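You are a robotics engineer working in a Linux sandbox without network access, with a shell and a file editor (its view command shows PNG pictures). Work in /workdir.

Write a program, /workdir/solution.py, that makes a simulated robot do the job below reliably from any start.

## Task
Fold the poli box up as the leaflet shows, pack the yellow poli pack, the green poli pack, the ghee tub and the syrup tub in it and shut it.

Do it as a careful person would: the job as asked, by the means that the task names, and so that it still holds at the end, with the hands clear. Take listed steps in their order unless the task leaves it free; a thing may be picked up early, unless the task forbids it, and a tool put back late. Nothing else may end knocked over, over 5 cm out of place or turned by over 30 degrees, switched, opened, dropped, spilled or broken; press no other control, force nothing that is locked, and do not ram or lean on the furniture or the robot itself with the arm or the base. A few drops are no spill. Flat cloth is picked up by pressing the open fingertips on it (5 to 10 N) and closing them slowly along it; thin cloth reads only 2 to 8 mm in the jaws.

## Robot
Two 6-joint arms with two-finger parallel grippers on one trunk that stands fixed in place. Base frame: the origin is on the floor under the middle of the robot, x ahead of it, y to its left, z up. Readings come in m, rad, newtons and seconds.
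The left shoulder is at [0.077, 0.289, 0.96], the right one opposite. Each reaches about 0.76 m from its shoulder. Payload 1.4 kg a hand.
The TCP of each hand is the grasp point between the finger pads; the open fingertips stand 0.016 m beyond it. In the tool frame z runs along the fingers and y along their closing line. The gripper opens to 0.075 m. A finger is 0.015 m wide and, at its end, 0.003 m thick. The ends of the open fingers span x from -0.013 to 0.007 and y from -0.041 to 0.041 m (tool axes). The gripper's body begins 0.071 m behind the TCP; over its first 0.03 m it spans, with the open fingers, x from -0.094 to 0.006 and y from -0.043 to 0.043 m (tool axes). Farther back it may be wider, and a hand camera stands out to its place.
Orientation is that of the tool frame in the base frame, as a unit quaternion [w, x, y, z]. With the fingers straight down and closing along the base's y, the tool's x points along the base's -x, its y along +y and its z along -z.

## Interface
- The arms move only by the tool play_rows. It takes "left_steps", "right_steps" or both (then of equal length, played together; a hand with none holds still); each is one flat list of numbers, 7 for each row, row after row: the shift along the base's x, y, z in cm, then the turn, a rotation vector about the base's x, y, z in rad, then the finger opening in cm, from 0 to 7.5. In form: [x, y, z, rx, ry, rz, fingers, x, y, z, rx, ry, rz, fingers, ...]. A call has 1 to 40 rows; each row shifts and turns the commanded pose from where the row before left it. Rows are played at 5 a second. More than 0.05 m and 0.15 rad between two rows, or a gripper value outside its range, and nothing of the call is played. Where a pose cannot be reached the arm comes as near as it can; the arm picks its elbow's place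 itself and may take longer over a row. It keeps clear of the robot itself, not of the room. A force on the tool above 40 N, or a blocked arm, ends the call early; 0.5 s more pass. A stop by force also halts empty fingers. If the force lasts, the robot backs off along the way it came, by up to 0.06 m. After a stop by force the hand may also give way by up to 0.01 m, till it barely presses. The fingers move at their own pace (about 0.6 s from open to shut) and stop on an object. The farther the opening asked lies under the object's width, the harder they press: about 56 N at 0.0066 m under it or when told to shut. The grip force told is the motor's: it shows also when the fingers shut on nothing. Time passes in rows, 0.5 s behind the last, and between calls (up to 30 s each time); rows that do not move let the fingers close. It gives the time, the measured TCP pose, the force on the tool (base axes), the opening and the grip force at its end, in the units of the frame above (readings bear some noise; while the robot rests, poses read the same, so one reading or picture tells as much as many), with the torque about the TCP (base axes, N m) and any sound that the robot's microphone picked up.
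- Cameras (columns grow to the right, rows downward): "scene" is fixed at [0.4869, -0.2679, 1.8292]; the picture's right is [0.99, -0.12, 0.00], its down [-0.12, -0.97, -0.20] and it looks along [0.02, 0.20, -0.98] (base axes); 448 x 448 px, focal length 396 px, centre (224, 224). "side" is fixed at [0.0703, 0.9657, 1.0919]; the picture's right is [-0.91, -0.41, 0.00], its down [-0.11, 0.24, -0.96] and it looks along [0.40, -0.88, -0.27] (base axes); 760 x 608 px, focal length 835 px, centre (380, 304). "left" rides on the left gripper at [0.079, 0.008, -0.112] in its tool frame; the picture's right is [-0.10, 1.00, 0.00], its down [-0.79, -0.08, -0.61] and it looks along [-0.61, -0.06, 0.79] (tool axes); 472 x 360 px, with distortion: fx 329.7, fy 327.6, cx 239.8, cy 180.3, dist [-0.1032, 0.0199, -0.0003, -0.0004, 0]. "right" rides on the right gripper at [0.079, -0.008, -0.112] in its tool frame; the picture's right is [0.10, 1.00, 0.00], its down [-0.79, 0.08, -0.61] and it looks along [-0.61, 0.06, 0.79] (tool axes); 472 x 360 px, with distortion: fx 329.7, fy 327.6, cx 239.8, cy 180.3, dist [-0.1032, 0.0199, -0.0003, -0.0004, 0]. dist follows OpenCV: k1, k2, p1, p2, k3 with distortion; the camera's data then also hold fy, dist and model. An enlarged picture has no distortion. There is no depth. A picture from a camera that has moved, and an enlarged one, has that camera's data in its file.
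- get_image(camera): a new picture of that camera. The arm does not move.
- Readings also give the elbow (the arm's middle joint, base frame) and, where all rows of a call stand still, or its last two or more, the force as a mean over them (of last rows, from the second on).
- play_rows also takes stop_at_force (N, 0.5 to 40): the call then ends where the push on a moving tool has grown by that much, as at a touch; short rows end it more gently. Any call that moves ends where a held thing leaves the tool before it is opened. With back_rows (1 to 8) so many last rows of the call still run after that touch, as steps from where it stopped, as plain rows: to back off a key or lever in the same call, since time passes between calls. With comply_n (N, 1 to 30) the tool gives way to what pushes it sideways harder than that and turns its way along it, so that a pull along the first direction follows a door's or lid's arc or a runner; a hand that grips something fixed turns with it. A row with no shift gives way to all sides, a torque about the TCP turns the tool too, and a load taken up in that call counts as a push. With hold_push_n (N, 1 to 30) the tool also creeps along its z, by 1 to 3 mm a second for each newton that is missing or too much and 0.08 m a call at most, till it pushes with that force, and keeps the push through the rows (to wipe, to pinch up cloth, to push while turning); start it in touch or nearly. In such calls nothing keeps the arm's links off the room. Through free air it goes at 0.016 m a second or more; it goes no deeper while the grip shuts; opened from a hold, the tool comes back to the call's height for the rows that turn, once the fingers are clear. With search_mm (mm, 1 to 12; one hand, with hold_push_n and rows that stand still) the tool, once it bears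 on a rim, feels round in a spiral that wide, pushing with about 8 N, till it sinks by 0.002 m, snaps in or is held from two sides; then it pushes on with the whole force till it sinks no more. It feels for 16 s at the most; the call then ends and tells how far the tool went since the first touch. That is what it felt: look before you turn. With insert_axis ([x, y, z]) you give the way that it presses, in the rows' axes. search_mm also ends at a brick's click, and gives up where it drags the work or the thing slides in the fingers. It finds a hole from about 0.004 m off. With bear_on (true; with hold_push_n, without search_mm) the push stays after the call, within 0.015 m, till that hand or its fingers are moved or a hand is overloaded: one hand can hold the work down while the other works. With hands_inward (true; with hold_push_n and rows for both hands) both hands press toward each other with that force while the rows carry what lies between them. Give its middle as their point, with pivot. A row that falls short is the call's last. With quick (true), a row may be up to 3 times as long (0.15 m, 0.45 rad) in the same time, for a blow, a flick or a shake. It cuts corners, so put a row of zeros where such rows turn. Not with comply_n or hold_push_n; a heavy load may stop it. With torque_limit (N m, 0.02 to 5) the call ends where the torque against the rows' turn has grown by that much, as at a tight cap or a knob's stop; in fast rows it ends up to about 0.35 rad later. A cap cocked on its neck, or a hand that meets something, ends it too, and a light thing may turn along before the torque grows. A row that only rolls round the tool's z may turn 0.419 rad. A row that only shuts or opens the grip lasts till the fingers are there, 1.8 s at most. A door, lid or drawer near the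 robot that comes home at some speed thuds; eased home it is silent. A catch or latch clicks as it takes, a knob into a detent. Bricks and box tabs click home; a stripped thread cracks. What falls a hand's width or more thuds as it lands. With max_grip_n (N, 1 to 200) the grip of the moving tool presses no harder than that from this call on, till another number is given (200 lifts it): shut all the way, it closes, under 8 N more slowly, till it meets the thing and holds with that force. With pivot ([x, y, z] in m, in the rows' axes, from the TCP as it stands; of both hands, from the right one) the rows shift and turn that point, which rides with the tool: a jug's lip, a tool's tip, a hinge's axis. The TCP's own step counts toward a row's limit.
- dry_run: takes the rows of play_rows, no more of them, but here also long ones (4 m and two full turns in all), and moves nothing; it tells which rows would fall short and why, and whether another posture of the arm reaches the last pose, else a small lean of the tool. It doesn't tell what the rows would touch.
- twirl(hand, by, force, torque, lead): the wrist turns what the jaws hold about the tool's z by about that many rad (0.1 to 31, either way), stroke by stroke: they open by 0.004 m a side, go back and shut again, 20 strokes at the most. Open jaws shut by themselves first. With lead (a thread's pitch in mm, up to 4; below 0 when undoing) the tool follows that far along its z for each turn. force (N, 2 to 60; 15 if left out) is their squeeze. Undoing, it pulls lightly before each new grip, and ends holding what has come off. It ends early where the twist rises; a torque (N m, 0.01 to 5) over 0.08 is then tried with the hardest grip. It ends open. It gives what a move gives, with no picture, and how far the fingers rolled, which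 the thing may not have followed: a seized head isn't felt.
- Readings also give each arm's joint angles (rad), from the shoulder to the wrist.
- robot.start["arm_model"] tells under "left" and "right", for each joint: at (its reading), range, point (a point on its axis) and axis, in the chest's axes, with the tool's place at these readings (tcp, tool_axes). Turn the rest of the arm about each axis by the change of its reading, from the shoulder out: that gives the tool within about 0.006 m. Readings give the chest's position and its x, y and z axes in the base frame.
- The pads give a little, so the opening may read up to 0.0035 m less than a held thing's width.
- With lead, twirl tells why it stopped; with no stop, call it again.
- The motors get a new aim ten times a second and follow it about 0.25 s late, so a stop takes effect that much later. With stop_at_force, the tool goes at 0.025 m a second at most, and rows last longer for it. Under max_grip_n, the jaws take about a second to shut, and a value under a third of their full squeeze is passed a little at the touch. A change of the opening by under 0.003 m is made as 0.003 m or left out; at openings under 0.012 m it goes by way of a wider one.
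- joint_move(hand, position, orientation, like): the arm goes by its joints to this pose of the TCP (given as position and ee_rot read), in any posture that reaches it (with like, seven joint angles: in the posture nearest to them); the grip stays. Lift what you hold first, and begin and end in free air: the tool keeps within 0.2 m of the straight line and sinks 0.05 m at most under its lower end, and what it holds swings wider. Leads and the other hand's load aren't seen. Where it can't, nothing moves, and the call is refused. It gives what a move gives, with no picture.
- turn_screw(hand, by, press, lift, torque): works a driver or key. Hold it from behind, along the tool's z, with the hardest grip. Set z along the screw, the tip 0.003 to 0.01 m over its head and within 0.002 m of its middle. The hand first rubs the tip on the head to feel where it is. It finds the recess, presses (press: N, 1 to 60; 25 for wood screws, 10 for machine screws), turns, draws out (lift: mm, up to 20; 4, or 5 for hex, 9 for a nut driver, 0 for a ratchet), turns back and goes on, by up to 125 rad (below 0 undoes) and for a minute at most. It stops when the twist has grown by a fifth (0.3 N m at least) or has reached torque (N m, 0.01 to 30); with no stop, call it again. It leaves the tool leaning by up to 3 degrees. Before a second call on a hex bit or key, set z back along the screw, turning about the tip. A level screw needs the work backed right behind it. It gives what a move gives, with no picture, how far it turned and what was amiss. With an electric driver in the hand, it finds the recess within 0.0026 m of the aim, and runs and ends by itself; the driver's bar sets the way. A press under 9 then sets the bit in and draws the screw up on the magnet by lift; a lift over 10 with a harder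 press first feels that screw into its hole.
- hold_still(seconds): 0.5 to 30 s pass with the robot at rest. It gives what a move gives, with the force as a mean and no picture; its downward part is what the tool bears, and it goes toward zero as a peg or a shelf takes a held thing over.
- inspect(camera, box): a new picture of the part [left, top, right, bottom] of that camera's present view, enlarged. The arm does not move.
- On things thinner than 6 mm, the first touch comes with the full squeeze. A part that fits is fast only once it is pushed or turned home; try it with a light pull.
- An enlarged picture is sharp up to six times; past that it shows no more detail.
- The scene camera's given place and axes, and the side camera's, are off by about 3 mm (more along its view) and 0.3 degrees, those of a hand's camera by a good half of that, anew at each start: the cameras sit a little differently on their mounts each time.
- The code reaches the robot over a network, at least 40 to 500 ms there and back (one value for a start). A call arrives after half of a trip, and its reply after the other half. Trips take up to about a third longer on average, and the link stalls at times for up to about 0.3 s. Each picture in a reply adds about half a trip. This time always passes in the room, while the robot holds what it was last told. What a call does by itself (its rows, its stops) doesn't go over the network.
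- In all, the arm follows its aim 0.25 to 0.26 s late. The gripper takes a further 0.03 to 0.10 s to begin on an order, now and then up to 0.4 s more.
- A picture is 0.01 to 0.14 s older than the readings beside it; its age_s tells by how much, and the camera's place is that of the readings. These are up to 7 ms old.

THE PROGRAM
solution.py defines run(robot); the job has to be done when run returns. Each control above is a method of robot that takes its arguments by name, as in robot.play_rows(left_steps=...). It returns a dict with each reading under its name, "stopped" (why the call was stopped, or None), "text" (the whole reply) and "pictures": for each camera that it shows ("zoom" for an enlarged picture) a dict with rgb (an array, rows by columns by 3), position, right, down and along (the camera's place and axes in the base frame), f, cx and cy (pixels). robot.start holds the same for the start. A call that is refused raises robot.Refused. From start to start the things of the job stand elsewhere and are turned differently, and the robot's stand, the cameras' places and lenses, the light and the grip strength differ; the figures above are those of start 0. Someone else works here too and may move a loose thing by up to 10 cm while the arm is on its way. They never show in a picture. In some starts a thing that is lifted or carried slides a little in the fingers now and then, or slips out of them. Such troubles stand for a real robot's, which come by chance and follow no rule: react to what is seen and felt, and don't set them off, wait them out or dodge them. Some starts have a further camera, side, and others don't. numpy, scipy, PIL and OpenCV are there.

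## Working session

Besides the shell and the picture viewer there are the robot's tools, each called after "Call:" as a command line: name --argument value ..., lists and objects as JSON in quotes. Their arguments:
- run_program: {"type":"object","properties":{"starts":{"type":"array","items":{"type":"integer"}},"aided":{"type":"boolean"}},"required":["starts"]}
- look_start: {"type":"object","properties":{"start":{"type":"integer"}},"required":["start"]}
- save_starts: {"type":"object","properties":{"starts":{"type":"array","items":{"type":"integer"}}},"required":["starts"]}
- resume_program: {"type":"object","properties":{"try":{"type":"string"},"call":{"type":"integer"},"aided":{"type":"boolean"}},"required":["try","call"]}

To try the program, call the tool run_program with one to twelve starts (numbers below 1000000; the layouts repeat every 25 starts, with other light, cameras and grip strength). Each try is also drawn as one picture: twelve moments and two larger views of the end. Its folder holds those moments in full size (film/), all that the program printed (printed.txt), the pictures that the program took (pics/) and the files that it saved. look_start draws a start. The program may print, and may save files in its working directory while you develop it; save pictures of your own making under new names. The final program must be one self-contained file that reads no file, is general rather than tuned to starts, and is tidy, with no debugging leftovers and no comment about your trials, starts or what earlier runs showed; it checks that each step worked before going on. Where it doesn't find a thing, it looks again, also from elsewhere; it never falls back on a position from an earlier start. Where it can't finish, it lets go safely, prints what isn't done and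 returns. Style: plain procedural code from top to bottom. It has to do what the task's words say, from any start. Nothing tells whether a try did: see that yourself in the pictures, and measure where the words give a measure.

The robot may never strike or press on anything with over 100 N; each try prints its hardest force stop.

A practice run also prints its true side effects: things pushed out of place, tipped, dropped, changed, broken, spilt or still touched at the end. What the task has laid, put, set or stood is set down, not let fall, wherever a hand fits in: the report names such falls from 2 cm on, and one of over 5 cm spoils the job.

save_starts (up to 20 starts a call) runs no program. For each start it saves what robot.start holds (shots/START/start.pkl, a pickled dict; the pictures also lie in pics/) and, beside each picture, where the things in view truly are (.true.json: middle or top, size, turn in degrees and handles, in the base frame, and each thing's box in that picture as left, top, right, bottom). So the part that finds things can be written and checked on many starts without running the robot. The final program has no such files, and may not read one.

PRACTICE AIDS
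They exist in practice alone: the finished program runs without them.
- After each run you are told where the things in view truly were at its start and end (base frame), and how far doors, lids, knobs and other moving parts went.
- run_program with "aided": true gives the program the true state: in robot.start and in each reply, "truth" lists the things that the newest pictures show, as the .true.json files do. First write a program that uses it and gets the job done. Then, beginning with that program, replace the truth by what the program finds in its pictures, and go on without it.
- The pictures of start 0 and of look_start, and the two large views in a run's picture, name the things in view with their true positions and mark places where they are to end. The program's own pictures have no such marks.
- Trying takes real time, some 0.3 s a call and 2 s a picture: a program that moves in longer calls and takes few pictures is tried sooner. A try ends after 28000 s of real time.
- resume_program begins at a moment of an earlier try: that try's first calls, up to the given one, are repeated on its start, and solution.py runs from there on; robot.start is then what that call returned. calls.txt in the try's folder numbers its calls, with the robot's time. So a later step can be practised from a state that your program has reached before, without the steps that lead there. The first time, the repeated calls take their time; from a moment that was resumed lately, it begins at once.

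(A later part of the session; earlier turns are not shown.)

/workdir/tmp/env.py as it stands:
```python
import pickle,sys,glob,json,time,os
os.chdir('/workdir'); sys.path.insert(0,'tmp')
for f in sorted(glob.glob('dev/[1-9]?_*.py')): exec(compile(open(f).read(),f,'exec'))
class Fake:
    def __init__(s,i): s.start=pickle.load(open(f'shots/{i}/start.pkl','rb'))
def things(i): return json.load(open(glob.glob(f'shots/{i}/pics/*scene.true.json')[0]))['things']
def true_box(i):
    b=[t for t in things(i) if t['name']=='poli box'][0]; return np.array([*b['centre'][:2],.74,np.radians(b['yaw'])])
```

```bash
cd /workdir; cat dev/52_pry.py dev/55_fold2.py dev/57_lid.py
```

```text
def ears_of(side):
    return [name for name in PANELS if PANELS[name][0] == side]


def pry_poses(name, y, upright):
    """One fingertip bears on the base by the crease, while the other is squeezed against the side's edge and takes it up."""
    _, point, axis, _ = PANELS[name]
    out = np.cross(EZ, axis)
    side = np.sign(upright[:, 1] @ out)

    def pose(angle, off=0.0, up=0.0, load=1.0, spread=0.0):
        tip = on_panel(name, [139.6 * out[0], y, 0], angle) + out * off
        span = tip - [point[0] - 7 * out[0], y, CARD + angle / 28]
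        axes, opening = turn(axis, np.degrees(np.arctan2(span[2], span @ out))) @ upright, np.linalg.norm(span)
        outer = turn(axis, angle) @ (EZ * min(angle / 13, 1) * TORQUE * 186 / 48 - out * 12) * (off == 0) - EZ * spread
        net = -(EZ * 20 + out * 4.5 * (off == 0)) * load
        return tool(tip - span + EZ * up, axes, opening, pad_corner(axes, -side, opening), net, np.cross(span * MM, outer))

    down = [pose(0, 6, up=12, load=0), pose(0, 6, load=0), pose(0, 6, spread=5)]
    lift = [pose(0, spread=5)] * 4 + [pose(0, spread=1)] + [pose(a) for a in np.linspace(3, 27, 9)]
    return down, lift, [pose(27, 6, load=0.8), pose(20, 10, up=6, load=0)]


def pry_job(name):
    works = []
    for y in (-55, 0, 55):
        for flip in (-1, 1):
            for lean in (-30, -15, 0, 15, 30):
                down, lift, away = strokes = pry_poses(name, y, turn(EX, lean) @ facing(EX, flip))
                works += [(abs(lean) / 2 + abs(y) / 30, hand, [down[0], lift[0], lift[-1], away[-1]], strokes) for hand in HANDS]
    return works, panels((name, *ears_of(name)))


def side_stroke(name, y, upright):
    """A pad goes under the edge of a side that stands off the table, takes it right over and lets it back."""
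    _, point, axis, _ = PANELS[name]
    out, rest = np.cross(EZ, axis), S["angles"][name]
    side = np.sign(upright[:, 1] @ out)

    def pose(angle, under, share=0.0, push=0.0, off=0.0, down=0.0):
        wedge, opening = np.interp(angle, (35, 110), (15, -12)), np.interp(angle, (95, 140), (75, 30))
        axes, M = turn(axis, -wedge) @ upright, turn(axis, angle)
        past = np.clip((angle + wedge - 85) / 10, 0, 1)
        tip = on_panel(name, [139.6 * out[0], y, 0], angle) - under * (turn(axis, max(angle, 90 - wedge)) @ out) + off * out
        torque = share * TORQUE * 186 * np.interp(angle, (40, 70, 135, 150), (1, 0.8, 0.9, 1.7))
        return tool(tip, axes, opening, pad_corner(axes, side, opening), M @ (EZ * torque / (48 - under * past) - out * push) - EZ * down)

    gap = min(49.5 * np.sin(np.radians(rest)), 15.0)
    stroke = [pose(rest, -12, off=11), pose(rest, gap, off=10, down=3 * (gap < 15)),
              pose(rest, gap, 0, 2, down=2 * (gap < 15)), pose(rest + 3, gap, 0.2, 4 * (gap < 15))]
    stroke += [pose(a, np.interp(a, (50, 85), (gap, 15)), min(1.0, (a - rest) / (rest / 0.62 + 13 - rest)), np.interp(a, (25, 55), (4, 2.5)))
               for a in np.linspace(rest + 13, OVERFOLD + 6, 12)]
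    return stroke + [pose(a, 15, (a - 90) / 85, 1) for a in (135, 115, 95)] + [pose(85, 4, off=12)]


def side_job(name):
    sign = np.sign(PANELS[name][1][0])
    works = []
    for y in (-70, -35, 0, 35, 70):
        for flip in (-1, 1):
            for lean in (-30, -15, 0, 15, 30):
                stroke = side_stroke(name, y, turn(EX, lean) @ facing(EX, flip))
                works += [(abs(lean) / 3 + abs(y) / 30, hand, [stroke[k] for k in (1, 4, 7, 10, 13, 15)], stroke) for hand in HANDS]
    places = [(max(0, -sign * x - 20) / 5 + abs(y) / 40, x, y) for x in sign * np.array([-55, -35, -15]) for y in (-85, -55, -20, 20, 55, 85)]
    solids = panels() + panels(**{name: 120}) + panels(**{name: OVERFOLD})
    return works, panels((name, *ears_of(name))), holds_at(places, 15, (sign * 5, 0, 0)), solids


def pry(hand, strokes, hold):
    down, lift, away = strokes
    travel(hand, down[0], 70, "box")
    move(hand, *down[1:], step=6)
    play({hand: [(p, R, 0.0, load) for p, R, _, load in lift]}, max_grip_n=14)
    S["aim"][hand] = (*S["aim"][hand][:2], gap(hand), S["aim"][hand][3])
    move(hand, *away, step=10, max_grip_n=200)


def lift_side(hand, stroke, hold):
    take_hold(hold)
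    travel(hand, stroke[0], 60)
    work(hand, stroke[1:16], hold)
    S["reply"] = S["robot"].hold_still(seconds=25)
    work(hand, stroke[16:], hold, 8)


def fold_sides():
    for name in handiest(SIDES, 85, side_job):
        if S["angles"][name] < 12:
            S["angles"][name] = 0.0
            attempt(lambda: pry_job(name), pry, {})
            S["angles"][name] = 7.0
        attempt(lambda: side_job(name), lift_side, {name: 88.0, **dict.fromkeys(ears_of(name), -15.0)}, 42)


def pinching(name, tip, way, flip, opening=0.0, back=0.0, **angles):
    """The pose that has a panel between the fingers; they point `way` degrees from the flat blank's X."""
    R, t = panel_frames({**S["angles"], **angles})[name]
    z = turn(EZ, way) @ EX
    axes = np.array([cross(flip * EZ, z), flip * EZ, z]).T
    return tool(R @ ([*tip, CARD / 2] - back * z) + t, R @ axes, opening)


def ear_stroke(name, flip, lean, end):
    """The fingers take the ear from above and turn it about its crease, while the side leans out a little."""
    sx, sy = np.sign(PANELS[name][3][0])
    side, rest = PANELS[name][0], S["angles"][name]
    tip = sx * 121, sy * (93.3 + (42 if flip * sx * sy < 0 else 33))

    def pose(angle, opening=0.0, back=0.0):
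        return pinching(name, tip, 90 + sx * 90 + lean, flip, opening, back, **{name: angle, side: 88})

    last = springs_back_to(end)
    return ([pose(rest, 40, 35), pose(rest, 40), pose(rest)], [pose(a) for a in np.linspace(rest, end, 13)[1:]],
            [pose(a) for a in np.linspace(end, last, 7)[1:]], [pose(last, 30), pose(last, 30, 35)])


def flat_places():
    """Where the blank may be held against a level push."""
    places = [(0, x, y) for x in (-50, 0, 50) for y in (-55, 0, 55)]
    return places + [(1, x, y) for x in (-60, 0, 60) for y in (-180, -125, 125, 190, 260)]


def ear_job(name):
    works = []
    for end in (158, 100):
        if springs_back_to(end) > S["angles"][name] + 35 or end > 150:
            for flip in (-1, 1):
                for lean in (-15, 0, 15):
                    come, fold, _, go = strokes = ear_stroke(name, flip, lean, end)
                    keys = come[:2] + fold[1::2] + go[1:]
                    works += [(abs(lean) / 3 + (end < 150) * 12, hand, keys, strokes) for hand in HANDS]
    solids = panels() + panels(**{name: 60}) + panels(**{name: 120})
    return works, panels((name, PANELS[name][0])), holds_at(flat_places(), 8), solids


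def fold_ears():
    for name in handiest(EARS, 80, ear_job):
        attempt(lambda: ear_job(name), roll_and_hold, {name: 86.0})


def exerting(pose, point, force, moment=(0, 0, 0)):
    """The pose with a force at a point and a moment, given in the box frame."""
    B = box_axes()
    return (*pose[:3], np.r_[B @ force, cross(to_world(point) - pose[0], B @ force) + B @ moment])


def tilt_stroke(name, y, lean, flip, end):
    """The fingers take a side and tip the box on its back or its front, so that the table folds the wall there."""
    sx, sy = np.sign(PANELS[name][1][0]), np.sign(end)

    def pose(tilt, opening=0.0, back=0.0, share=0.0):
        held = pinching(name, (sx * 113, sy * y), 90 + sx * (90 - sy * lean), flip, opening, back, base=tilt)
        return exerting(held, (0, sy * 96.5, 0), -EZ * (3.5 - sy) * share, -EX * 0.3 * sy * share)

    return ([pose(0, 30, 50), pose(0, 30), pose(0)], [pose(a, share=1) for a in np.linspace(0, end, 11)[1:]],
            [pose(a, share=max(0.0, a / end * 2 - 1)) for a in np.linspace(end, 0, 11)[1:]], [pose(0, 30), pose(0, 30, 50)])


def tilt_job(wall, end):
    works = []
    for name in SIDES:
        for y in (-10, 25, 45, 65):
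            for flip in (-1, 1):
                for lean in (0, 12, 24, 35, 46, 58):
                    come, fold, back, go = strokes = tilt_stroke(name, y, lean, flip, end)
                    keys = come[:2] + fold[1::2] + back[4:5] + go
                    works += [(abs(lean - abs(end) / 2) / 8, hand, keys, strokes) for hand in HANDS]
    rest = {wall: springs_back_to(abs(end) - 5)}
    states = [{}, {}] + [{"base": a, wall: abs(a)} for a in np.r_[np.linspace(0, end, 6)[1:], end / 2]] + [rest, rest]
    return works, sweeping(states, SIDES), None, [], *states[2::2]


def wall_end(x, front, top, inner):
    """A point on the free edge of the inner wall, the wall's normal and the way out along it."""
    R, t = panel_frames({**S["angles"], "front wall": front, "wall top": top, "inner wall": inner})["inner wall"]
    return R @ [x, -198, 0] + t, R[:, 2], -R[:, 1]


def wall_roll_stroke(x, upright):
    """The inner finger takes the wall up and rolls it over, while the outer one comes down behind it and backs it up."""
    need = TORQUE * 180
    front, top, inner = (S["angles"][name] for name in ("front wall", "wall top", "inner wall"))

    def pose(front, top, inner, lever=np.inf, push=0.0, off=0.0):
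        total = front + top + inner
        axes = turn(EX, np.interp(total, (190, 255), (15, 0))) @ upright
        end, normal, out = wall_end(x, front, top, inner)
        margin = min(np.interp(total, (150, 190), (19, 11)), end[2] - 3)
        tip = end - margin * (out if total > 90 else EZ) - 1.5 * (normal if total > 90 else EY) - EY * off
        opening = max(0.0, (tip[1] + 96.5 + np.interp(total, (190, 230), (5, 0))) / abs(axes[1, 1]))
        force = normal * need / (lever - margin * (total > 90)) - out * push - EZ * np.interp(total, (205, 240), (0, 9))
        at = pad_corner(axes, np.sign(upright[1, 1]), opening + 3) - EZ * 1.5
        backing = max(0.0, (1.25 * need + np.cross(tip - [x, -96.5, 1.5], force)[0]) / 45) * (total > 190)
        pose = tool(tip, axes, opening, at, force)
        return (*pose[:3], pose[3] + tool(tip, axes, opening, at + axes.T @ ([x, -98, 46] - tip), EY * backing)[3])

    stroke = [pose(front, top, inner, off=14), pose(front, top, inner, push=2.5)]
    stroke += [pose(a, top + 7, inner + 6, 100, np.interp(a, (20, 60), (3, 1))) for a in np.linspace(front + 13, 90, 6)]
    stroke += [pose(90, a, inner + 11, 59, 2) for a in np.linspace(top + 15, 90, 6)]
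    return stroke + [pose(90, 90, a, 46.5) for a in np.linspace(inner + 24, 76, 6)]


def wall_job():
    works = []
    for x in (-20, 0, 20):
        for flip in (-1, 1):
            for lean in (-35, -22, -10, 0, 10, 22, 35):
                poses = wall_roll_stroke(x, turn(EY, lean) @ facing(EY, flip))
                works += [(abs(lean) / 3 + abs(x) / 20, hand, [poses[0], *poses[4::3]], poses) for hand in HANDS]
    places = [(abs(x) / 30 + max(0, y - 30) / 8, x, y) for x in (-50, -25, 0, 25, 50) for y in (10, 35, 55, 70)]
    return works, panels((*FRONT, "left front ear", "right front ear")), holds_at(places, 14, (0, -5, 0)), panels()


def seat_job():
    works = []
    for flip in (-1, 1):
        for lean in (-30, -15, 0, 15, 30):
            axes = turn(EX, lean) @ facing(EX, flip)
            poses = [tool((0, -92, z + abs(lean) / 12), axes, 70, force=-EZ * force) for z, force in ((72, 0), (52, 0), (51, 24))]
            works += [(abs(lean) / 2, hand, poses, poses) for hand in HANDS]
    return works, panels(FRONT)


def roll_wall(hand, stroke, hold):
    take_hold(hold)
    travel(hand, stroke[0], 70)
    work(hand, stroke[1:], hold)
    p, R, _, load = stroke[-1]
    play({hand: [(p, R, 0.0, load)] * 7}, max_grip_n=40)
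    if not 6 < gap(hand) < 12:
        raise Setback("the front wall has not closed")
    move(hand, (p, R, 30.0, NO_LOAD), rows=4, max_grip_n=200)


def press_down(hand, poses, hold):
    travel(hand, poses[0], 80, "box")
    move(hand, *poses[1:], *poses[1::-1], step=5)


def fold_front():
    for _ in range(7):
        if sum(S["angles"][name] for name in FRONT) < 12:
            attempt(lambda: tilt_job("front wall", -55), pinch_and_turn, {"front wall": 20.0})
        elif not wall_closed(S["angles"]):
            attempt(wall_job, roll_wall, dict.fromkeys(FRONT, 90.0))
        else:
            attempt(seat_job, press_down, dict.fromkeys(FRONT, 90.0))
            if S["clicks"] >= 2:
                return
    raise Trouble("the front wall's tabs are not home")


def lid_state(total):
    """How the back wall and the lid share a push that brings the lid to this angle from the table."""
    wall, lid = S["angles"]["back wall"], S["angles"]["lid"]
    first = min(1.0, (total - wall - lid) / (90 - wall + 11 + 0.6 * lid))
    return {"back wall": wall + (90 - wall) * first, "lid": total - wall - (90 - wall) * first}


def on_lid(x, length, state):
    """A point on the outside of the lid, so far from its crease, and the way in which it is pushed shut."""
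    R, t = panel_frames({**S["angles"], **state})["lid"]
    return R @ [x, 144.6 + length, 0] + t, R[:, 2]


def lid_stroke(x, axes, totals):
    """The shut fingers take the lid by its end and push it over."""
    def pose(total, share, off=0.0):
        length = np.interp(total, (90, 150), (195, 120)) if total > 90 else 223
        point, normal = on_lid(x, length, lid_state(total))
        tip = point + axes[:, 2] * 28 * (total <= 90) + EY * (5 + off)
        return tool(tip, axes, 0, force=normal * share * TORQUE * 180 / length)

    rest = S["angles"]["back wall"] + S["angles"]["lid"]
    return [pose(totals[0], 0, 25)] + [pose(a, 0.8) for a in totals[1:]], [pose(a, 0.3) for a in totals[-2:3:-1]] + [pose(65, 0, 30)]


def lid_job(end=130):
    totals = np.linspace(S["angles"]["back wall"] + S["angles"]["lid"], end, 9)
    works = []
    for x in (-50, 0, 50):
        for roll in range(0, 360, 45):
            for lean in (-30, 0, 30):
                for tilt in (0, 20):
                    strokes = lid_stroke(x, turn(EX, -tilt) @ turn(EY, lean) @ turn(EZ, roll) @ DOWN, totals)
                    works += [(abs(lean) / 6 + abs(x) / 25 + tilt / 10, hand, strokes[0], strokes) for hand in HANDS]
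    states = [lid_state(a) for a in totals]
    places = [(abs(x) / 30, x, y) for x in (-40, 0, 40) for y in (-50, -30, -10)]
    return works, sweeping(states, ("lid", "lid flap")), holds_at(places, 12), sweeping(states), *states[::2]


def roll_stroke(name, tip, way, flip, end, yielding={}):
    """The fingers take a panel and turn it about its crease; the panels that bear it give way to the angles given."""
    rest, last = S["angles"][name], springs_back_to(end)

    def state(angle, share):
        return {name: angle, **{k: S["angles"][k] + (v - S["angles"][k]) * share for k, v in yielding.items()}}

    def pose(angle, share=0.0, opening=0.0, back=0.0):
        return pinching(name, tip, way, flip, opening, back, **state(angle, share))

    fold, back = np.linspace((rest, 0), (end, 1), 13)[1:], np.linspace((end, 1), (last, 0), 7)[1:]
    strokes = ([pose(rest, 0, 45, 40), pose(rest, 0, 45), pose(rest)], [pose(*a) for a in fold], [pose(*a) for a in back],
               [pose(last, 0, 25), pose(last, 0, 25, 40)])
    return strokes, strokes[0][:2] + strokes[1][1::2] + strokes[3][1:], [state(*a) for a in [(rest, 0)] * 2 + [*fold[1::2], (last, 0)]]


def base_places():
    return [(0, x, y) for x in (-50, 0, 50) for y in (-55, -20, 20)]


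def wing_job(name, end=164):
    sx, works = np.sign(PANELS[name][1][0]), []
    for lean in (6, 12, 18):
        strokes, keys, states = roll_stroke(name, (sx * 119, 294), -90 - sx * lean, -sx, end)
        works += [(abs(lean - 12) / 3, hand, keys, strokes) for hand in HANDS]
    return works, sweeping(states, (name, "lid"), ("lid flap",)), holds_at(base_places(), 10), sweeping(states), *states[::3]


def flap_job(end=95):
    works = []
    for x in (-40, 0, 40):
        for flip in (-1, 1):
            for lean in (-30, -15, 0, 15, 30):
                strokes, keys, states = roll_stroke("lid flap", (x, 344), lean - 90, flip, end, {"back wall": S["angles"]["back wall"] - 15})
                works += [(abs(lean) / 6 + abs(x) / 25, hand, keys, strokes) for hand in HANDS]
    return works, sweeping(states, ("lid flap", "lid")), holds_at(base_places(), 10), sweeping(states), *states[::3]


def push_lid(hand, strokes, hold):
    push, back = strokes
    take_hold(hold)
    travel(hand, push[0], 110)
    work(hand, push[1:] + back, hold, 10)


def fold_lid():
    for name in handiest(["back wall"], 14, None):
        attempt(lambda: tilt_job(name, 70), pinch_and_turn, {name: 22.0, "lid": 0.0})
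    for name in handiest(["back wall"], 32, None):
        attempt(lid_job, push_lid, {name: 40.0, "lid": 16.0}, 42)
    for name in handiest(WINGS, 89, wing_job):
        attempt(lambda: wing_job(name), roll_and_hold, {name: 93.0, "lid flap": -7.0})
    for name in handiest(["lid flap"], 43, None):
        attempt(flap_job, pinch_and_turn, {name: 50.0})
```

```bash
cd /workdir; cat dev/60_pack.py dev/65_shut.py dev/70_run.py dev/90_dbg.py
```

```text
# ---------------------------------------------------------------- packing

GRIP_HEIGHT = 10.0  # of the fingertips above the bottom of what they hold
TILTS = (-25, -14, 0, 14, 28)


def pick_options(name, hands=HANDS):
    half, options = GOODS[name][0], []
    for tilt in TILTS:
        for yaw, sway in [(y, s) for y in (0, 180) for s in (-9, 0, 9)] if half is PACK else [(y, 0) for y in range(0, 360, 30)]:
            axes = turn(EZ, yaw) @ turn(EX, sway) @ turn(EY, tilt) @ DOWN
            grip = on_thing(S["goods"][name], EZ * GRIP_HEIGHT, axes, 2 * half[1] + 20)
            options += [(abs(tilt) / 4 + abs(sway), hand, [raised(grip, 95), grip], tilt) for hand in hands]
    return options


def goal(name, quarter):
    """Where a thing is to lie, with the rows in the box turned by so many right angles. The front stays free for the flap."""
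    return np.r_[to_world(turn(EZ, 90 * quarter) @ [*GOODS[name][1], CARD] + EY * 9), S["box"][3] + quarter * np.pi / 2]


def place_options(name, quarters, hands=HANDS, tilts=TILTS):
    half, options = GOODS[name][0], []
    for tilt in tilts:
        for quarter in quarters:
            for yaw in (0, 180) if half is PACK else (90, 270):
                axes = turn(EZ, yaw) @ turn(EY, max(tilt, -18)) @ DOWN
                grip = on_thing(goal(name, quarter), EZ * GRIP_HEIGHT, axes, 2 * half[1] + 7)
                options += [(0, hand, [raised(grip, 95), grip], (tilt, quarter)) for hand in hands]
    return options


def others(name):
    return [solid(pose, GOODS[k][0]) for k, pose in S["goods"].items() if k != name]


def pack_plan(name):
    """The merit of the best way to take a thing and lay it in the box, and the two options."""
    picks, places = rank(pick_options(name), panels() + others(name), enough=10), rank(place_options(name, S["quarters"]), panels(), enough=4)
    pairs = [(a[0] + b[0], a[1], b[1]) for a in picks for b in places if a[1][1] == b[1][1] and a[1][3] == b[1][3][0]]
    return max(pairs, key=lambda pair: pair[0], default=(-np.inf, None, None))


def bring_together(names):
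    """Slide the box and the tray to where one hand can take the things of these names from the one to the other."""
    def picking(trays, hand):
        merits = np.array([rough_merits(pick_options(k, [hand]), S["tray"], trays, [], others(k), 10) if carrier(k) == "tray"
                           else np.zeros(len(trays)) for k in names])
        return merits[0] + np.maximum(merits[1:], -12).sum(0) / 2

    boxes, box_ways, box_route = ways("box")
    boxes, box_ways = np.vstack([S["box"], boxes[::3]]), np.r_[0, box_ways[::3] + 0.15]
    trays, tray_ways, _ = ways("tray", np.full(PLAN[3:], 900.0))
    index = tuple(np.round((trays - S["tray"])[:, [0, 1, 3]] / GRID[[0, 1, 3]]).astype(int).T + 30)
    low, c, s = shape_of("box"), np.cos(trays[:, 3]), np.sin(trays[:, 3])
    best = (-np.inf, None, None)
    for hand in HANDS:
        placing = np.max([np.min([rough_merits(place_options(k, [quarter], [hand], (-14, 0)), S["box"], boxes, [], panels(), 4)
                                  for k in names], 0) for quarter in S["quarters"]], 0) * 2 - 15 * box_ways
        taking = np.full(len(trays), -np.inf)
        taking[::3] = picking(trays[::3], hand) - 15 * tray_ways[::3]
        for k in spread(boxes, placing, 250):
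            if placing[k] + taking.max() + 5 > best[0]:
                x, y, _ = np.moveaxis(to_world(low[low[:, 2] < 45], boxes[k])[:, None] - trays[:, :3], -1, 0) / MM
                gaps = np.maximum(np.abs(x * c + y * s) - TRAY[0], np.abs(y * c - x * s) - TRAY[1]).min(0)
                free = np.zeros((61, 61, 61), bool)
                free[index], free[30, 30, 30] = gaps > 12, True
                labels = ndimage.label(free, np.ones((3, 3, 3)))[0]
                total = np.where(labels[index] == labels[30, 30, 30], placing[k] + taking + np.minimum(gaps, 40) / 8, -np.inf)
                best = max(best, (total.max(), boxes[k], hand), key=lambda entry: entry[0])
    if best[1] is None:
        raise Setback("no hand can reach both the box and the " + names[0])
    slide("box", box_route(best[1]))
    trays, lengths, route = ways("tray")
    start, best, merits = S["tray"], (pack_plan(names[0])[0], S["tray"]), picking(trays, best[2]) - 15 * lengths
    for k in spread(trays, merits, 25):
        shift("tray", trays[k])
        merit = pack_plan(names[0])[0]
        shift("tray", start)
        if merit > best[0] + 2:
            best = merit, trays[k]
        if best[0] > 2:
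            break
    slide("tray", route(best[1]))


def pack_one(name, pick, place):
    hand, start = pick[1], S["goods"][name]
    travel(hand, pick[2][0])
    if not measure(name, corrected(hand_picture(hand)), 0.016, 8):
        raise Setback("the " + name + " is not where it was")
    above, grip = (carried(pose, start, S["goods"][name]) for pose in pick[2])
    move(hand, above, grip, step=8)
    play({hand: [(*grip[:2], 0.0, NO_LOAD)] * 7}, max_grip_n=12)
    move(hand, (*above[:2], 0.0, NO_LOAD), step=10, carrying=True)
    if abs(gap(hand) - 2 * GOODS[name][0][1]) > 6:
        raise Setback("the " + name + " is not in the hand")
    above, grip = place[2]
    travel(hand, (*above[:2], 0.0, NO_LOAD), 100, carrying=True)
    S["goods"][name], S["quarters"] = goal(name, place[3][1]), [place[3][1]]
    move(hand, (*grip[:2], 0.0, NO_LOAD), step=6, carrying=True)
    play({hand: [grip] * 3}, max_grip_n=200)
    move(hand, above, step=8)
    park(hand)


def in_place(name):
    off = S["goods"][name] - goal(name, S["quarters"][0])
    return np.linalg.norm(off[:2]) < 0.016 and (GOODS[name][0] is TUB or abs(np.sin(off[3])) < 0.2)


def pack_goods():
    for name in GOODS:
        for _ in range(5):
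            try:
                look_at(name)
                if pack_plan(name)[0] < 0:
                    bring_together([k for k in GOODS if k not in S["packed"]])
                    look_at(name)
                _, pick, place = pack_plan(name)
                if pick:
                    pack_one(name, pick, place)
            except Setback as reason:
                recover(reason)
            look_at("box")
            look_at(name)
            if in_place(name):
                break
        if carrier(name) != "box":
            raise Trouble("the " + name + " is not packed")
        S["packed"].append(name)


# ---------------------------------------------------------------- shutting

def shut_stroke(x, flip, lean, side):
    """The open fingers straddle the lid's end: the rear one draws the lid down, the front one tucks the flap in."""
    rest = S["angles"]["back wall"] + S["angles"]["lid"]

    def pose(total, length, pitch, off=0.0, down=0.0, tuck=0.0):
        point, normal = on_lid(x, length, lid_state(total))
        axes = turn(EX, pitch) @ turn(EY, side) @ facing(EY, flip)
        tip = point - normal * (off + 1.5)
        held = tool(tip, axes, 75, (0, flip * 39, TIP), normal * down)
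        return (*held[:3], held[3] + exerting(held, tip - 78 * flip * axes[:, 1], np.cross(EX, -normal) * -tuck)[3])

    draw = []
    for total in np.linspace(rest, 160, 8):
        pitch = np.interp(total, (rest, 160), (lean, -2))
        overhang = np.radians(max(0.0, pitch + 90 - total))
        draw.append(pose(total, np.interp(total, (110, 160), (183 - 24 * np.cos(overhang), 150)), pitch, 24 * np.sin(overhang), 0.5))
    start = (draw[0][0] + box_axes()[:, 1] * 0.035, *draw[0][1:])
    tuck = [pose(160, 129, -2, down=2), pose(160, 116, 0, down=2, tuck=7), pose(160, 104, 2, down=2, tuck=11), pose(165, 104, 7, down=2, tuck=11),
            pose(170, 104, 12, down=2, tuck=11)]
    press = [pose(171, 112, 10, down=3), pose(171, 132, 2, down=4), pose(176, 132, 0, down=6), pose(180, 132, 0, down=8)]
    return [start] + draw, tuck, press


def backing_options():
    options = []
    for x in (-30, 0, 30):
        for lean in (0, 8, 16):
            for side in (-25, 0, 25):
                for roll in (-30, 0, 30, 150, 180, 210):
                    axes = turn(EX, -lean) @ turn(EY, side) @ turn(EZ, roll) @ DOWN
                    pose = tool((x, 103, 38), axes, 0, force=-EY * 10)
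                    options += [(max(0, lean - 8) + abs(side) / 8 + (roll % 180 > 0), hand, [pose], (0, 1, 3)) for hand in HANDS]
    return options


def shut_job():
    works = []
    for x in (-30, 0, 30):
        for flip in (-1, 1):
            for lean in (0, 18, 35):
                for side in (-20, 0, 20):
                    draw, tuck, press = strokes = shut_stroke(x, flip, lean, side)
                    works += [(lean / 6 + abs(side) / 2 + abs(x) / 15, hand, [draw[0], draw[3], draw[5], *tuck[::2], press[-1]], strokes) for hand in HANDS]
    rest = S["angles"]["back wall"] + S["angles"]["lid"]
    return works, [], backing_options, [], *[lid_state(a) for a in np.linspace(rest, 180, 5)]


def shut_lid(hand, strokes, hold):
    draw, tuck, press = strokes
    backing, rest = (*hold[2][0][:3], NO_LOAD), dict(S["angles"])
    behind = (backing[0] + box_axes()[:, 1] * 0.02, *backing[1:])
    travel(hand, draw[0], 200, "box")
    move(hand, *draw[1:], step=10)
    S["angles"].update(lid_state(160))
    travel(other(hand), behind, 110)
    S["angles"] = rest
    move(other(hand), backing, step=5)
    work(hand, tuck + press, hold)
    move(hand, (*press[-1][:3], NO_LOAD), raised(press[-1], 110), step=6)
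    move(other(hand), backing, behind, step=5)


def flush_job():
    """One fingertip presses the lid down till the other one comes to rest on the front wall."""
    works = []
    for flip in (-1, 1):
        for lean in (-35, -18, 0, 18, 35):
            axes = turn(EY, lean) @ facing(EY, flip)
            poses = [tool((0, -78, z + abs(lean) / 12), axes, 28, force=-EZ * force) for z, force in ((100, 0), (52, 2), (51, 14))]
            works += [(abs(lean) / 3, hand, poses, poses) for hand in HANDS]
    return works, []


def shut_box():
    for _ in range(6):
        ajar = 180 - S["angles"]["back wall"] - S["angles"]["lid"]
        if ajar < 2:
            return
        attempt(*((flush_job, press_down) if ajar < 14 else (shut_job, shut_lid)), {"back wall": 88.0, "lid": 93.0, "lid flap": 87.0}, 44)
    raise Trouble("the lid does not stay shut")


def tray_home():
    """Put the tray back where it stood; if the box is in the way, slide that off first."""
    def off(poses):
        return np.linalg.norm((poses - S["home"]) * WAY, axis=-1)

    for _ in range(4):
        if off(S["tray"]) < 0.018:
            return
        try:
            trays, _, route = ways("tray")
            if off(trays).min() > 0.025:
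                boxes, lengths, route = ways("box")
                lane = distances(fill([footprint(S["tray"] + (S["home"] - S["tray"]) * s, TRAY) for s in np.linspace(0, 1, 9)]))
                room = np.minimum(lane[cells(placed(shape_of("box"), boxes))].min(1), 25)
                slide("box", route(boxes[(room - 30 * lengths).argmax()]))
            else:
                slide("tray", route(S["home"]))
        except Setback as reason:
            recover(reason)
            look_at("box")
    if off(S["tray"]) > 0.04:
        raise Trouble("the tray is not back in its place")


# ---------------------------------------------------------------- the job

def survey():
    """Find the blank, the tray, the goods and what else is on the table, and calibrate the arms and cameras."""
    first = camera_of(S["robot"].start["pictures"]["scene"])
    cams = [dict(first, hidden=robot_mask(first))]
    S["flat edges"], S["edges"] = flat_edges(), box_edges()
    retract()
    for _ in range(4):
        S["scene"] = scene_picture()
        cams.append(S["scene"])
        S["box"] = find_blank(corrected(S["scene"]), TABLE)[0]
        read_room(cams)
        try:
            if calibrate(scene_picture(surroundings("box", 0.01))):
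                break
        except Setback as reason:
            print("setback:", reason)
            let_go()
        cams = []
    else:
        raise Trouble("the flat blank cannot be measured")
    read_room([corrected(cam) for cam in cams])
    look_at("tray")
    S["home"] = S["tray"]
    cam = corrected(scene_picture(surroundings("tray", 0.01)))
    for name in GOODS:
        S["goods"][name] = S["tray"] + [0, 0, 0.004, 0]
        if not measure(name, cam, 0.13, 90):
            look_at(name)


STEPS = {"look round": survey, "fold up the sides": fold_sides, "fold in the ears": fold_ears, "lock the front wall": fold_front,
         "fold the lid": fold_lid, "pack the goods": pack_goods, "shut the box": shut_box}


def run(robot):
    begin(robot)
    left = list(STEPS)
    try:
        while left:
            STEPS[left[0]]()
            left.pop(0)
    except (Trouble, Setback, robot.Refused) as reason:
        print("Stopped, as", reason, "- not done:", ", ".join(left))
    try:
        let_go()
        if "home" in S:
            tray_home()
    except (Trouble, Setback, robot.Refused) as reason:
        print("Not tidied up:", reason)


import pickle, time, zlib, sys, traceback
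np.set_printoptions(precision=1, suppress=True, linewidth=200)
DBG = dict(q=None, truth=[], T={}, n=0, t0=time.time(), keep=True)
class Counter:
    def __init__(s, r, n=0): s.r = r; s.n = n; s.start = getattr(r, "start", None); s.Refused = getattr(r, "Refused", None)
    def __getattr__(s, k):
        def f(**kw):
            s.n += 1
            s.last = getattr(s.r, k)(**kw)
            odd = [l for l in s.last['text'].split('\n') if l and not l.startswith(('left_', 'right_', 'chest', 't:', 'left joints', 'right joints', 'stops so far'))]
            if odd and k in ('play_rows', 'hold_still', 'joint_move'):
                print('   >>', s.n, '/'.join(f.name for f in traceback.extract_stack()[-3:-7:-1]), [l[:150] for l in odd])
            if s.last.get('pictures'): DBG['truth'] = s.last.get('truth', [])
            return s.last
        return f
def slim(): return {k: v for k, v in S.items() if k != 'robot'}
def save(tag):
    if DBG['keep']: open(f'state_{S["robot"].n}.pkz', 'wb').write(zlib.compress(pickle.dumps((slim(), S['robot'].n)), 1))
    print('@%d %s t=%.0f real=%.0f' % (S['robot'].n, tag, S['reply'].get('t', 0), time.time() - DBG['t0']))
def unz(path): return pickle.loads(zlib.decompress(open(path, 'rb').read()))
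def load(robot, path):
    d, n = unz(path); S.update(d); S['robot'] = Counter(robot, n); S['edges'] = box_edges()
AB = lambda n: ''.join(w[0] for w in n.split()).upper()
def ang(A=None): return ' '.join('%s=%.0f' % (AB(k), v) for k, v in (A or S['angles']).items() if abs(v) > .5)
def desc(o):
    if o is None: return None
    p, R = o[2][min(1, len(o[2]) - 1)][:2]; q = inverse(o[1], p, R)[0]
    return '%s c%.0f %s t%d r%d' % (o[1][0], o[0], to_box(p + R[:, 2] * .016).round().astype(int).tolist(), np.degrees(np.arccos(-R[2, 2])), np.degrees(q[5]))
def lag(h):
    p, R = true_pose(h)[:2]; a = S['aim'][h]; B = box_axes()
    return 'lag %s F %s' % (((p + R[:, 2] * .016 - a[0] - a[1][:, 2] * .016) @ B / MM).round().astype(int), (felt(h)[:3] @ B).round().astype(int))
def bx(b): return np.round(b * [1000, 1000, 0, 57.3])[[0, 1, 3]].astype(int).tolist()
def side(at=(0, 0, 40), size=0.3):
    if 'side' not in S['robot'].start['pictures'] and 'side' not in S: return
    c = camera_of(S.setdefault('side', S['robot'].start['pictures'].get('side'))); P = to_world(at); u = project(c, P); s = size / 2 * c['f'] / ((P - c['position']) @ c['axes'][:, 2])
    H, W = c['rgb'].shape[:2]; s = min(s, H / 2 - 1); u = np.clip(u, s, [W - s, H - s])
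    return S['robot'].inspect(camera='side', box=[int(u[0] - s), int(u[1] - s), int(u[0] + s), int(u[1] + s)])
def wrap(name):
    def deco(f):
        old = globals()[name]
        def g(*a, **k): return f(old, *a, **k)
        g.__name__ = name; globals()[name] = g
    return deco
@wrap('track_box')
def _(f, *a): DBG['q'] = f(*a); return DBG['q']
@wrap('locate')
def _(f, *a): r = f(*a); DBG['q'] = r[1]; return r
@wrap('fit_blank')
def _(f, *a): r = f(*a); print('%.2f' % r[2], end=' '); return r
@wrap('solve_calibration')
def _(f):
    r = f()
    if len(r) > 9: DBG['miss'] = np.round(r).astype(int).tolist()
    return r
@wrap('calibrate')
def _(f, *a): r = f(*a); print('\ncal', r, DBG.get('miss'), bx(S['box']), 'z %.1f' % (S['box'][2] * 1000)); return r
@wrap('measure')
def _(f, name, cam, reach, spin, expected={}):
    start, A = place_of(name).copy(), dict(S['angles']); small = {k: pickle.loads(pickle.dumps(S[k])) for k in ('box', 'angles', 'goods', 'tray', 'paper', 'room', 'cal', 'feet', 'packed')}
    t = time.process_time(); ok = f(name, cam, reach, spin, expected); T = DBG['truth']; p = place_of(name)
    if DBG['keep']: open(f'm_{S["robot"].n}_{AB(name)}.pkz', 'wb').write(zlib.compress(pickle.dumps((small, name, cam, reach, spin, expected, T)), 1))
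    s = '    see %s #%d%s%s q%.2f %s d%s' % (AB(name) if name in GOODS else name, S['robot'].n, ' ' + cam['hand'] if 'hand' in cam else '', ' WIDE' * (reach > .1), DBG['q'], '' if ok else 'NO', bx(p - start))
    own = [t for t in T if t['name'] == ('poli box' if name == 'box' else 'poli pack' if 'pack' in name else name)]
    if own:
        t = min(own, key=lambda t: np.linalg.norm(t['centre'][:2] - p[:2])); e = p - np.r_[t['centre'], np.radians(t['yaw'])]
        e[3] = (e[3] + np.pi / 2) % np.pi - np.pi / 2; s += ' err%s' % bx(e) + (' tilt%d' % t['tilt'] if t.get('tilt') else '')
    if name == 'box':
        now = {t['name'][9:]: t['now'] for t in T if 'now' in t}
        s += ' ' + ' '.join('%s=%.0f%s' % (AB(k), v, '(%.0f)' % now[k] if k in now else '') for k, v in S['angles'].items() if k in expected or abs(v - A[k]) > 3 or abs(v - now.get(k, v)) > 4)
    print(s); return ok
@wrap('ready')
def _(f, *a): t = time.process_time(); w, h = f(*a); print('  ready', bx(S['box']), 'merit %.0f' % DBG['m'], desc(w), desc(h), 'cpu %.0f' % (time.process_time() - t)); return w, h
@wrap('plan')
def _(f, *a): r = f(*a); DBG['m'] = r[0]; return r
@wrap('attempt')
def _(f, job, action, expected, *a): print(action.__name__, ang(expected) if expected else ''); f(job, action, expected, *a); save('done')
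@wrap('slide')
def _(f, name, path): print('  slide', name, bx(S[name]), '->', None if path is None else bx(path[-1])); f(name, path)
@wrap('pack_one')
def _(f, name, pick, place): print('pack', name, desc(pick), desc(place), pick[3], place[3]); f(name, pick, place)
for _k, _f in list(STEPS.items()):
    def _g(_f=_f, _k=_k): print('==', _k); globals()[_f.__name__](); save('stage ' + _k)
    STEPS[_k] = _g
_run = run
@wrap('move')
def _(f, hand, *a, **k):
    if DBG['keep'] and sys._getframe(2).f_code.co_name == 'drag' and len(a) > 2 and a[0][3].any():
        f(hand, *a[:-2], **k); print('      drag', lag(hand)); a = a[-2:]
    f(hand, *a, **k)
@wrap('work')
def _(f, hand, *a): f(hand, *a); print('      work', lag(hand)) if 'sent' in S and DBG['keep'] else 0
def run(robot):
    sys.stdout = open('log.txt', 'w', buffering=1)
    try: _run(Counter(robot))
    except Exception: traceback.print_exc(file=sys.stdout)
    print('END', S['robot'].n, 'real %.0f' % (time.time() - DBG['t0']), ang())
def resume(robot, path, first, last=None):
    sys.stdout = open('log.txt', 'w', buffering=1)
    load(robot, path); names = list(STEPS)
    try:
        for k in names[first:last]: STEPS[k]()
        if last is None: let_go(); tray_home()
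    except Exception: traceback.print_exc(file=sys.stdout)
    print('END', S['robot'].n, ang())
def peek(tag, *hands):
    r = S['reply']; now = {}
    for h in hands:
        T = S['robot'].get_image(camera=h).get('truth', []); now.update({t['name'][9:]: t['now'] for t in T if 'now' in t})
        b = [t for t in T if t['name'] == 'poli box']
        if b: now['box'] = (to_box(np.array(b[0]['centre'])).round().astype(int).tolist(), round((b[0]['yaw'] - np.degrees(S['box'][3]) + 90) % 180 - 90), b[0].get('tilt', 0))
    print('  peek', tag, '#%d' % S['robot'].n, ' '.join('%s gap %.1f f %.0f %s' % (h[0], gap(h), r[h + '_finger_force'], lag(h)) for h in hands), '|', ' '.join('%s=%s' % (AB(k), round(v) if k != 'box' else v) for k, v in now.items()))
```

```bash
cd /workdir; cat tmp/t38.py; echo ------; cat tmp/t37.py; echo ------; cat tmp/ideal.py; cat tmp/allideal.sh; ls runs | tail -30; df -h . | tail -1
```

```text
exec(open('/workdir/tmp/pv.py').read())
ims=[]
for i in (13,3,2,23,0,5):
    d,n=unz(glob.glob(f'runs/082_start{i}/state_3?.pkz')[0]); S.update(d)
    v=plan_view(corrected(S['scene']),TABLE).astype(np.uint8)[...,::-1].copy()
    for m,c in ((S['top']>0,(0,255,0)),(S['clutter']==0,(0,0,255))):
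        cv2.drawContours(v,cv2.findContours(np.uint8(m),cv2.RETR_LIST,cv2.CHAIN_APPROX_NONE)[0],-1,c,1)
    for f,_ in S['feet'].values(): c=cells(f); cv2.circle(v,(int(c[1]),int(c[0])),int(.52/PLAN[2]),(255,255,255),1)
    v=np.ascontiguousarray(v[::-1,::-1]); cv2.putText(v,str(i),(3,14),0,.5,(255,0,255),1); ims.append(v)
print(PLAN); grid(ims)
------
exec(open('/workdir/tmp/pv.py').read())
ims=[]
_p=plan
def plan(*a):
    r=_p(*a); print(bx(S['box']),round(r[0]) if r[1] else '-',end='; '); return r
for f,job in (('082_start3/state_130',lambda: side_job('left side')),('082_start13/state_341',lambda: tilt_job('front wall',-55))):
    d,n=unz(f'runs/{f}.pkz'); S.update(d); print(ang(),bx(S['box']),bx(S['tray']))
    boxes,l,route=ways('box'); print(len(boxes),elbow_room('box',S['box'][None],shape_of('box')),np.unique(np.degrees(boxes[:,3]).round()))
    print(best_station(job(),-np.inf,42)[0])
    ims.append(pview(tag=f,dots=[boxes]))
grid(ims)
------
import pickle,sys,glob,json,time,os
os.chdir('/workdir'); sys.path.insert(0,'tmp')
src=open('tmp/env.py').read()
if os.environ.get('SNAP'): src=src.replace("'dev/","'tmp/snap/")
exec(src)
import traceback
DBG['keep']=False
def save(tag): pass
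def look_at(name,expected={}): S['angles'].update({k:(54 if k in EARS and DBG.get('half') and v>0 else v) for k,v in expected.items()} if name=='box' and not DBG.pop('failed',0) else {}); DBG['half']=0
def make_sure(name): pass
def measure(*a): return True
def hand_picture(h): return None
def corrected(c): return c
@wrap('let_go')
def _(f): DBG['failed']=1; f()
@wrap('pinch_and_turn')
def _(f,hand,strokes,hold,dwell=0.):
    DBG['half']=np.linalg.norm(sum(rotvec(b[1]@a[1].T) for a,b in zip(strokes[1],strokes[1][1:])))<np.radians(125) and DBG.get('ear0'); f(hand,strokes,hold,dwell)
@wrap('ear_job')
def _(f,name): DBG['ear0']=S['angles'][name]<20; return f(name)
def setup_ideal(i):
    f=Fake(i); begin(f); S['box']=true_box(i); c=camera_of(f.start['pictures']['scene']); c['hidden']=robot_mask(c); cams=[c]
    S['paper']['scene']=None
    g=sorted(glob.glob(f'runs/053_start{i}/state_cal.pkl'))
    if g:
        d=pickle.load(open(g[-1],'rb'))[0]
        if 'first' in d: cams.append(d['scene'])
    read_room(cams); T=things(i)
    pk=[t for t in T if t['name']=='poli pack']; tb=[t for t in T if 'tub' in t['name']]
    S['home']=S['tray'].copy()
    if len(pk)==2 and len(tb)==2:
        pk.sort(key=lambda a:-np.linalg.norm(np.array(a['centre'])-np.mean([t['centre'] for t in tb],0)))
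        for n,t in zip(list(GOODS)[:2]+[t['name'] for t in tb],pk+tb): S['goods'][n]=np.r_[t['centre'][:2],.744,np.radians(t['yaw'])]
    else:
        print('goods guessed'); sg=1 if (rot(EZ*S['tray'][3])@EX)[0]>0 else -1
        for n,(x,y) in zip(GOODS,((85,0),(0,0),(-82,45),(-82,-45))): S['goods'][n]=np.r_[to_world((sg*x,y,4),S['tray']),S['tray'][3]+np.pi/2]
    for h in HANDS: S['aim'][h]=pose_at(h,PARKED,75.)
    class R:
        def hold_still(s,**k): return S['reply']
    S['robot']=R(); S['unsure']=set(); S['clicks']=2; S['rows']=0
def play(paths,carrying=False,**o):
    S['rows']+=max(map(len,paths.values()))
    B={}
    for h,path in paths.items():
        p,R,op,load=(a[0] for a in stacked([path])); q,room=inverse(h,p,R); B[h]=balls(h,q,op); fn=traceback.extract_stack()[-2:-6:-1]
        where='/'.join(f.name for f in fn)
        if room.min()<0.005: print('   !! reach',h,where,int(room.argmin()),len(path),np.degrees(q[room.argmin()]).round())
        for n,sol in {'shelf':SHELF,**S['room']}.items():
            d=distance(B[h],sol).min()/MM
            if d<-2: print('   !! hit',n,h,where,round(d))
        S['aim'][h]=path[-1]
    for h in HANDS: B.setdefault(h,standing(h)[0])
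    n=max(len(b) for b in B.values()); a,b=(B[h][np.minimum(np.arange(n),len(B[h])-1)][:,BIG_BALLS] for h in HANDS)
    d=(np.linalg.norm(a[:,:,None]-b[:,None],axis=-1)-RADII[BIG_BALLS][:,None]-RADII[BIG_BALLS]).min()/MM
    if d<-2: print('   !! arms',where,round(d))
def gap(h):
    n=traceback.extract_stack()[-2].name
    return {'roll_wall':8.5,'pack_one':44,'pry':55,'robot_mask':75}.get(n,2.)
_rp=read_pose
def read_pose(h): return S['sent'][h] if h in S['sent'] else _rp(h)
def dump_state(i,tag): pickle.dump({k:v for k,v in S.items() if k not in('robot','reply')},open(f'tmp/ideal/{i}_{tag}.pkl','wb'))
STAGES=['fold_sides','fold_ears','fold_front','fold_lid','pack_goods','shut_box','tray_home']
def go(i,first=0,last=7):
    setup_ideal(i)
    if first: S.update(pickle.load(open(f'tmp/ideal/{i}_{first}.pkl','rb')))
    print('=== layout',i,bx(S['box']),bx(S['tray']))
    for k in range(first,last):
        t=time.time()
        try: globals()[STAGES[k]]()
        except Trouble as e: print('TROUBLE',e); dump_state(i,'x'); return
        print('--',STAGES[k],'%.0fs'%(time.time()-t),'rows',S['rows'],flush=True); dump_state(i,k+1)
    print('DONE',i)
if __name__=='__main__' and len(sys.argv)>3:
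    for i in sys.argv[3:]:
        sys.stdout=open(f'tmp/ideal/{i}.txt','w',buffering=1)
        try: go(int(i),int(sys.argv[1]),int(sys.argv[2]))
        except Exception: traceback.print_exc(file=sys.stdout)
#!/bin/bash
# usage: allideal.sh FIRST LAST layouts...
cd /workdir; export OMP_NUM_THREADS=1 SNAP=1; a=$1; b=$2; shift 2
rm -rf tmp/snap; mkdir tmp/snap; cp dev/[1-9]?_*.py tmp/snap/
printf '%s\n' "$@" | xargs -P ${P:-2} -I{} nice python3 tmp/ideal.py $a $b {} >/dev/null 2>&1
065_start0
066_start0
067_start0
068_start0
069_start0
070_start0
071_start0
072_start0
073_start0
074_start0
075_start0
076_start0
077_start0
078_start0
078_start7
079_start0
080_start0
080_start1
080_start16
080_start7
081_start7
082_start0
082_start1
082_start10
082_start13
082_start2
082_start23
082_start3
082_start5
083_start0
/dev/vda        252G  4.0G   78G   5% /
```

```bash
cd /workdir; export OMP_NUM_THREADS=1; cat tmp/pv.py; python3 tmp/t38.py
```

```text
exec(open('/workdir/tmp/ideal.py').read().split("if __name__")[0])
def st(i,tag):
    setup_ideal(i); S.update(pickle.load(open(f'tmp/ideal/{i}_{tag}.pkl','rb'))); S['quarters']=[q for q in S['quarters'] if q!=2] or [0]
def pview(extra=(),tag='',dots=()):
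    im=np.zeros((*PLAN[3:],3),np.uint8); im[S['top']>0]=(70,100,130); im[S['clutter']==0]=(0,0,200)
    P=plan_points(TABLE+.02)
    for A,b in S['room'].values():
        for z in (.15,.01):
            P[...,2]=TABLE+z; im[((P@A.T-b).max(-1)<0)]=(230,230,230) if z<.1 else (150,150,150)
    P[...,2]=.84; im[(P@SHELF[0].T-SHELF[1]).max(-1)<0]//=2
    def poly(p,c): cv2.polylines(im,[np.round((np.asarray(p)[:,:2]-PLAN[:2])/PLAN[2]).astype(np.int32)[:,::-1].copy()],True,c,1)
    for d in dots: im[cells(d)]=(255,0,255)
    fr=panel_frames(S['angles'])
    for k,(R,t) in fr.items(): poly(to_world(np.c_[PANELS[k][3],np.zeros(len(PANELS[k][3]))]@R.T+t),(200,255,255))
    poly(footprint(S['tray'],TRAY),(255,200,0)); poly(footprint(S['home'],TRAY),(120,90,0))
    for k,p in S['goods'].items(): poly(footprint(p,GOODS[k][0]),(0,255,255) if 'yel' in k else (0,255,0))
    for p in extra: poly(p,(255,0,255))
    for f,_ in S['feet'].values(): c=cells(f); cv2.circle(im,(int(c[1]),int(c[0])),int(.52/PLAN[2]),(255,255,255),1)
    im=np.ascontiguousarray(im[::-1,::-1]); cv2.putText(im,tag,(3,14),0,.5,(255,0,255),1); return im
def grid(ims,n=2):
    while len(ims)%n: ims.append(ims[0]*0)
    cv2.imwrite('tmp/a.png',np.vstack([np.hstack(ims[k:k+n]) for k in range(0,len(ims),n)]))
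(0.0, -0.8, 0.003, 334, 534)
```

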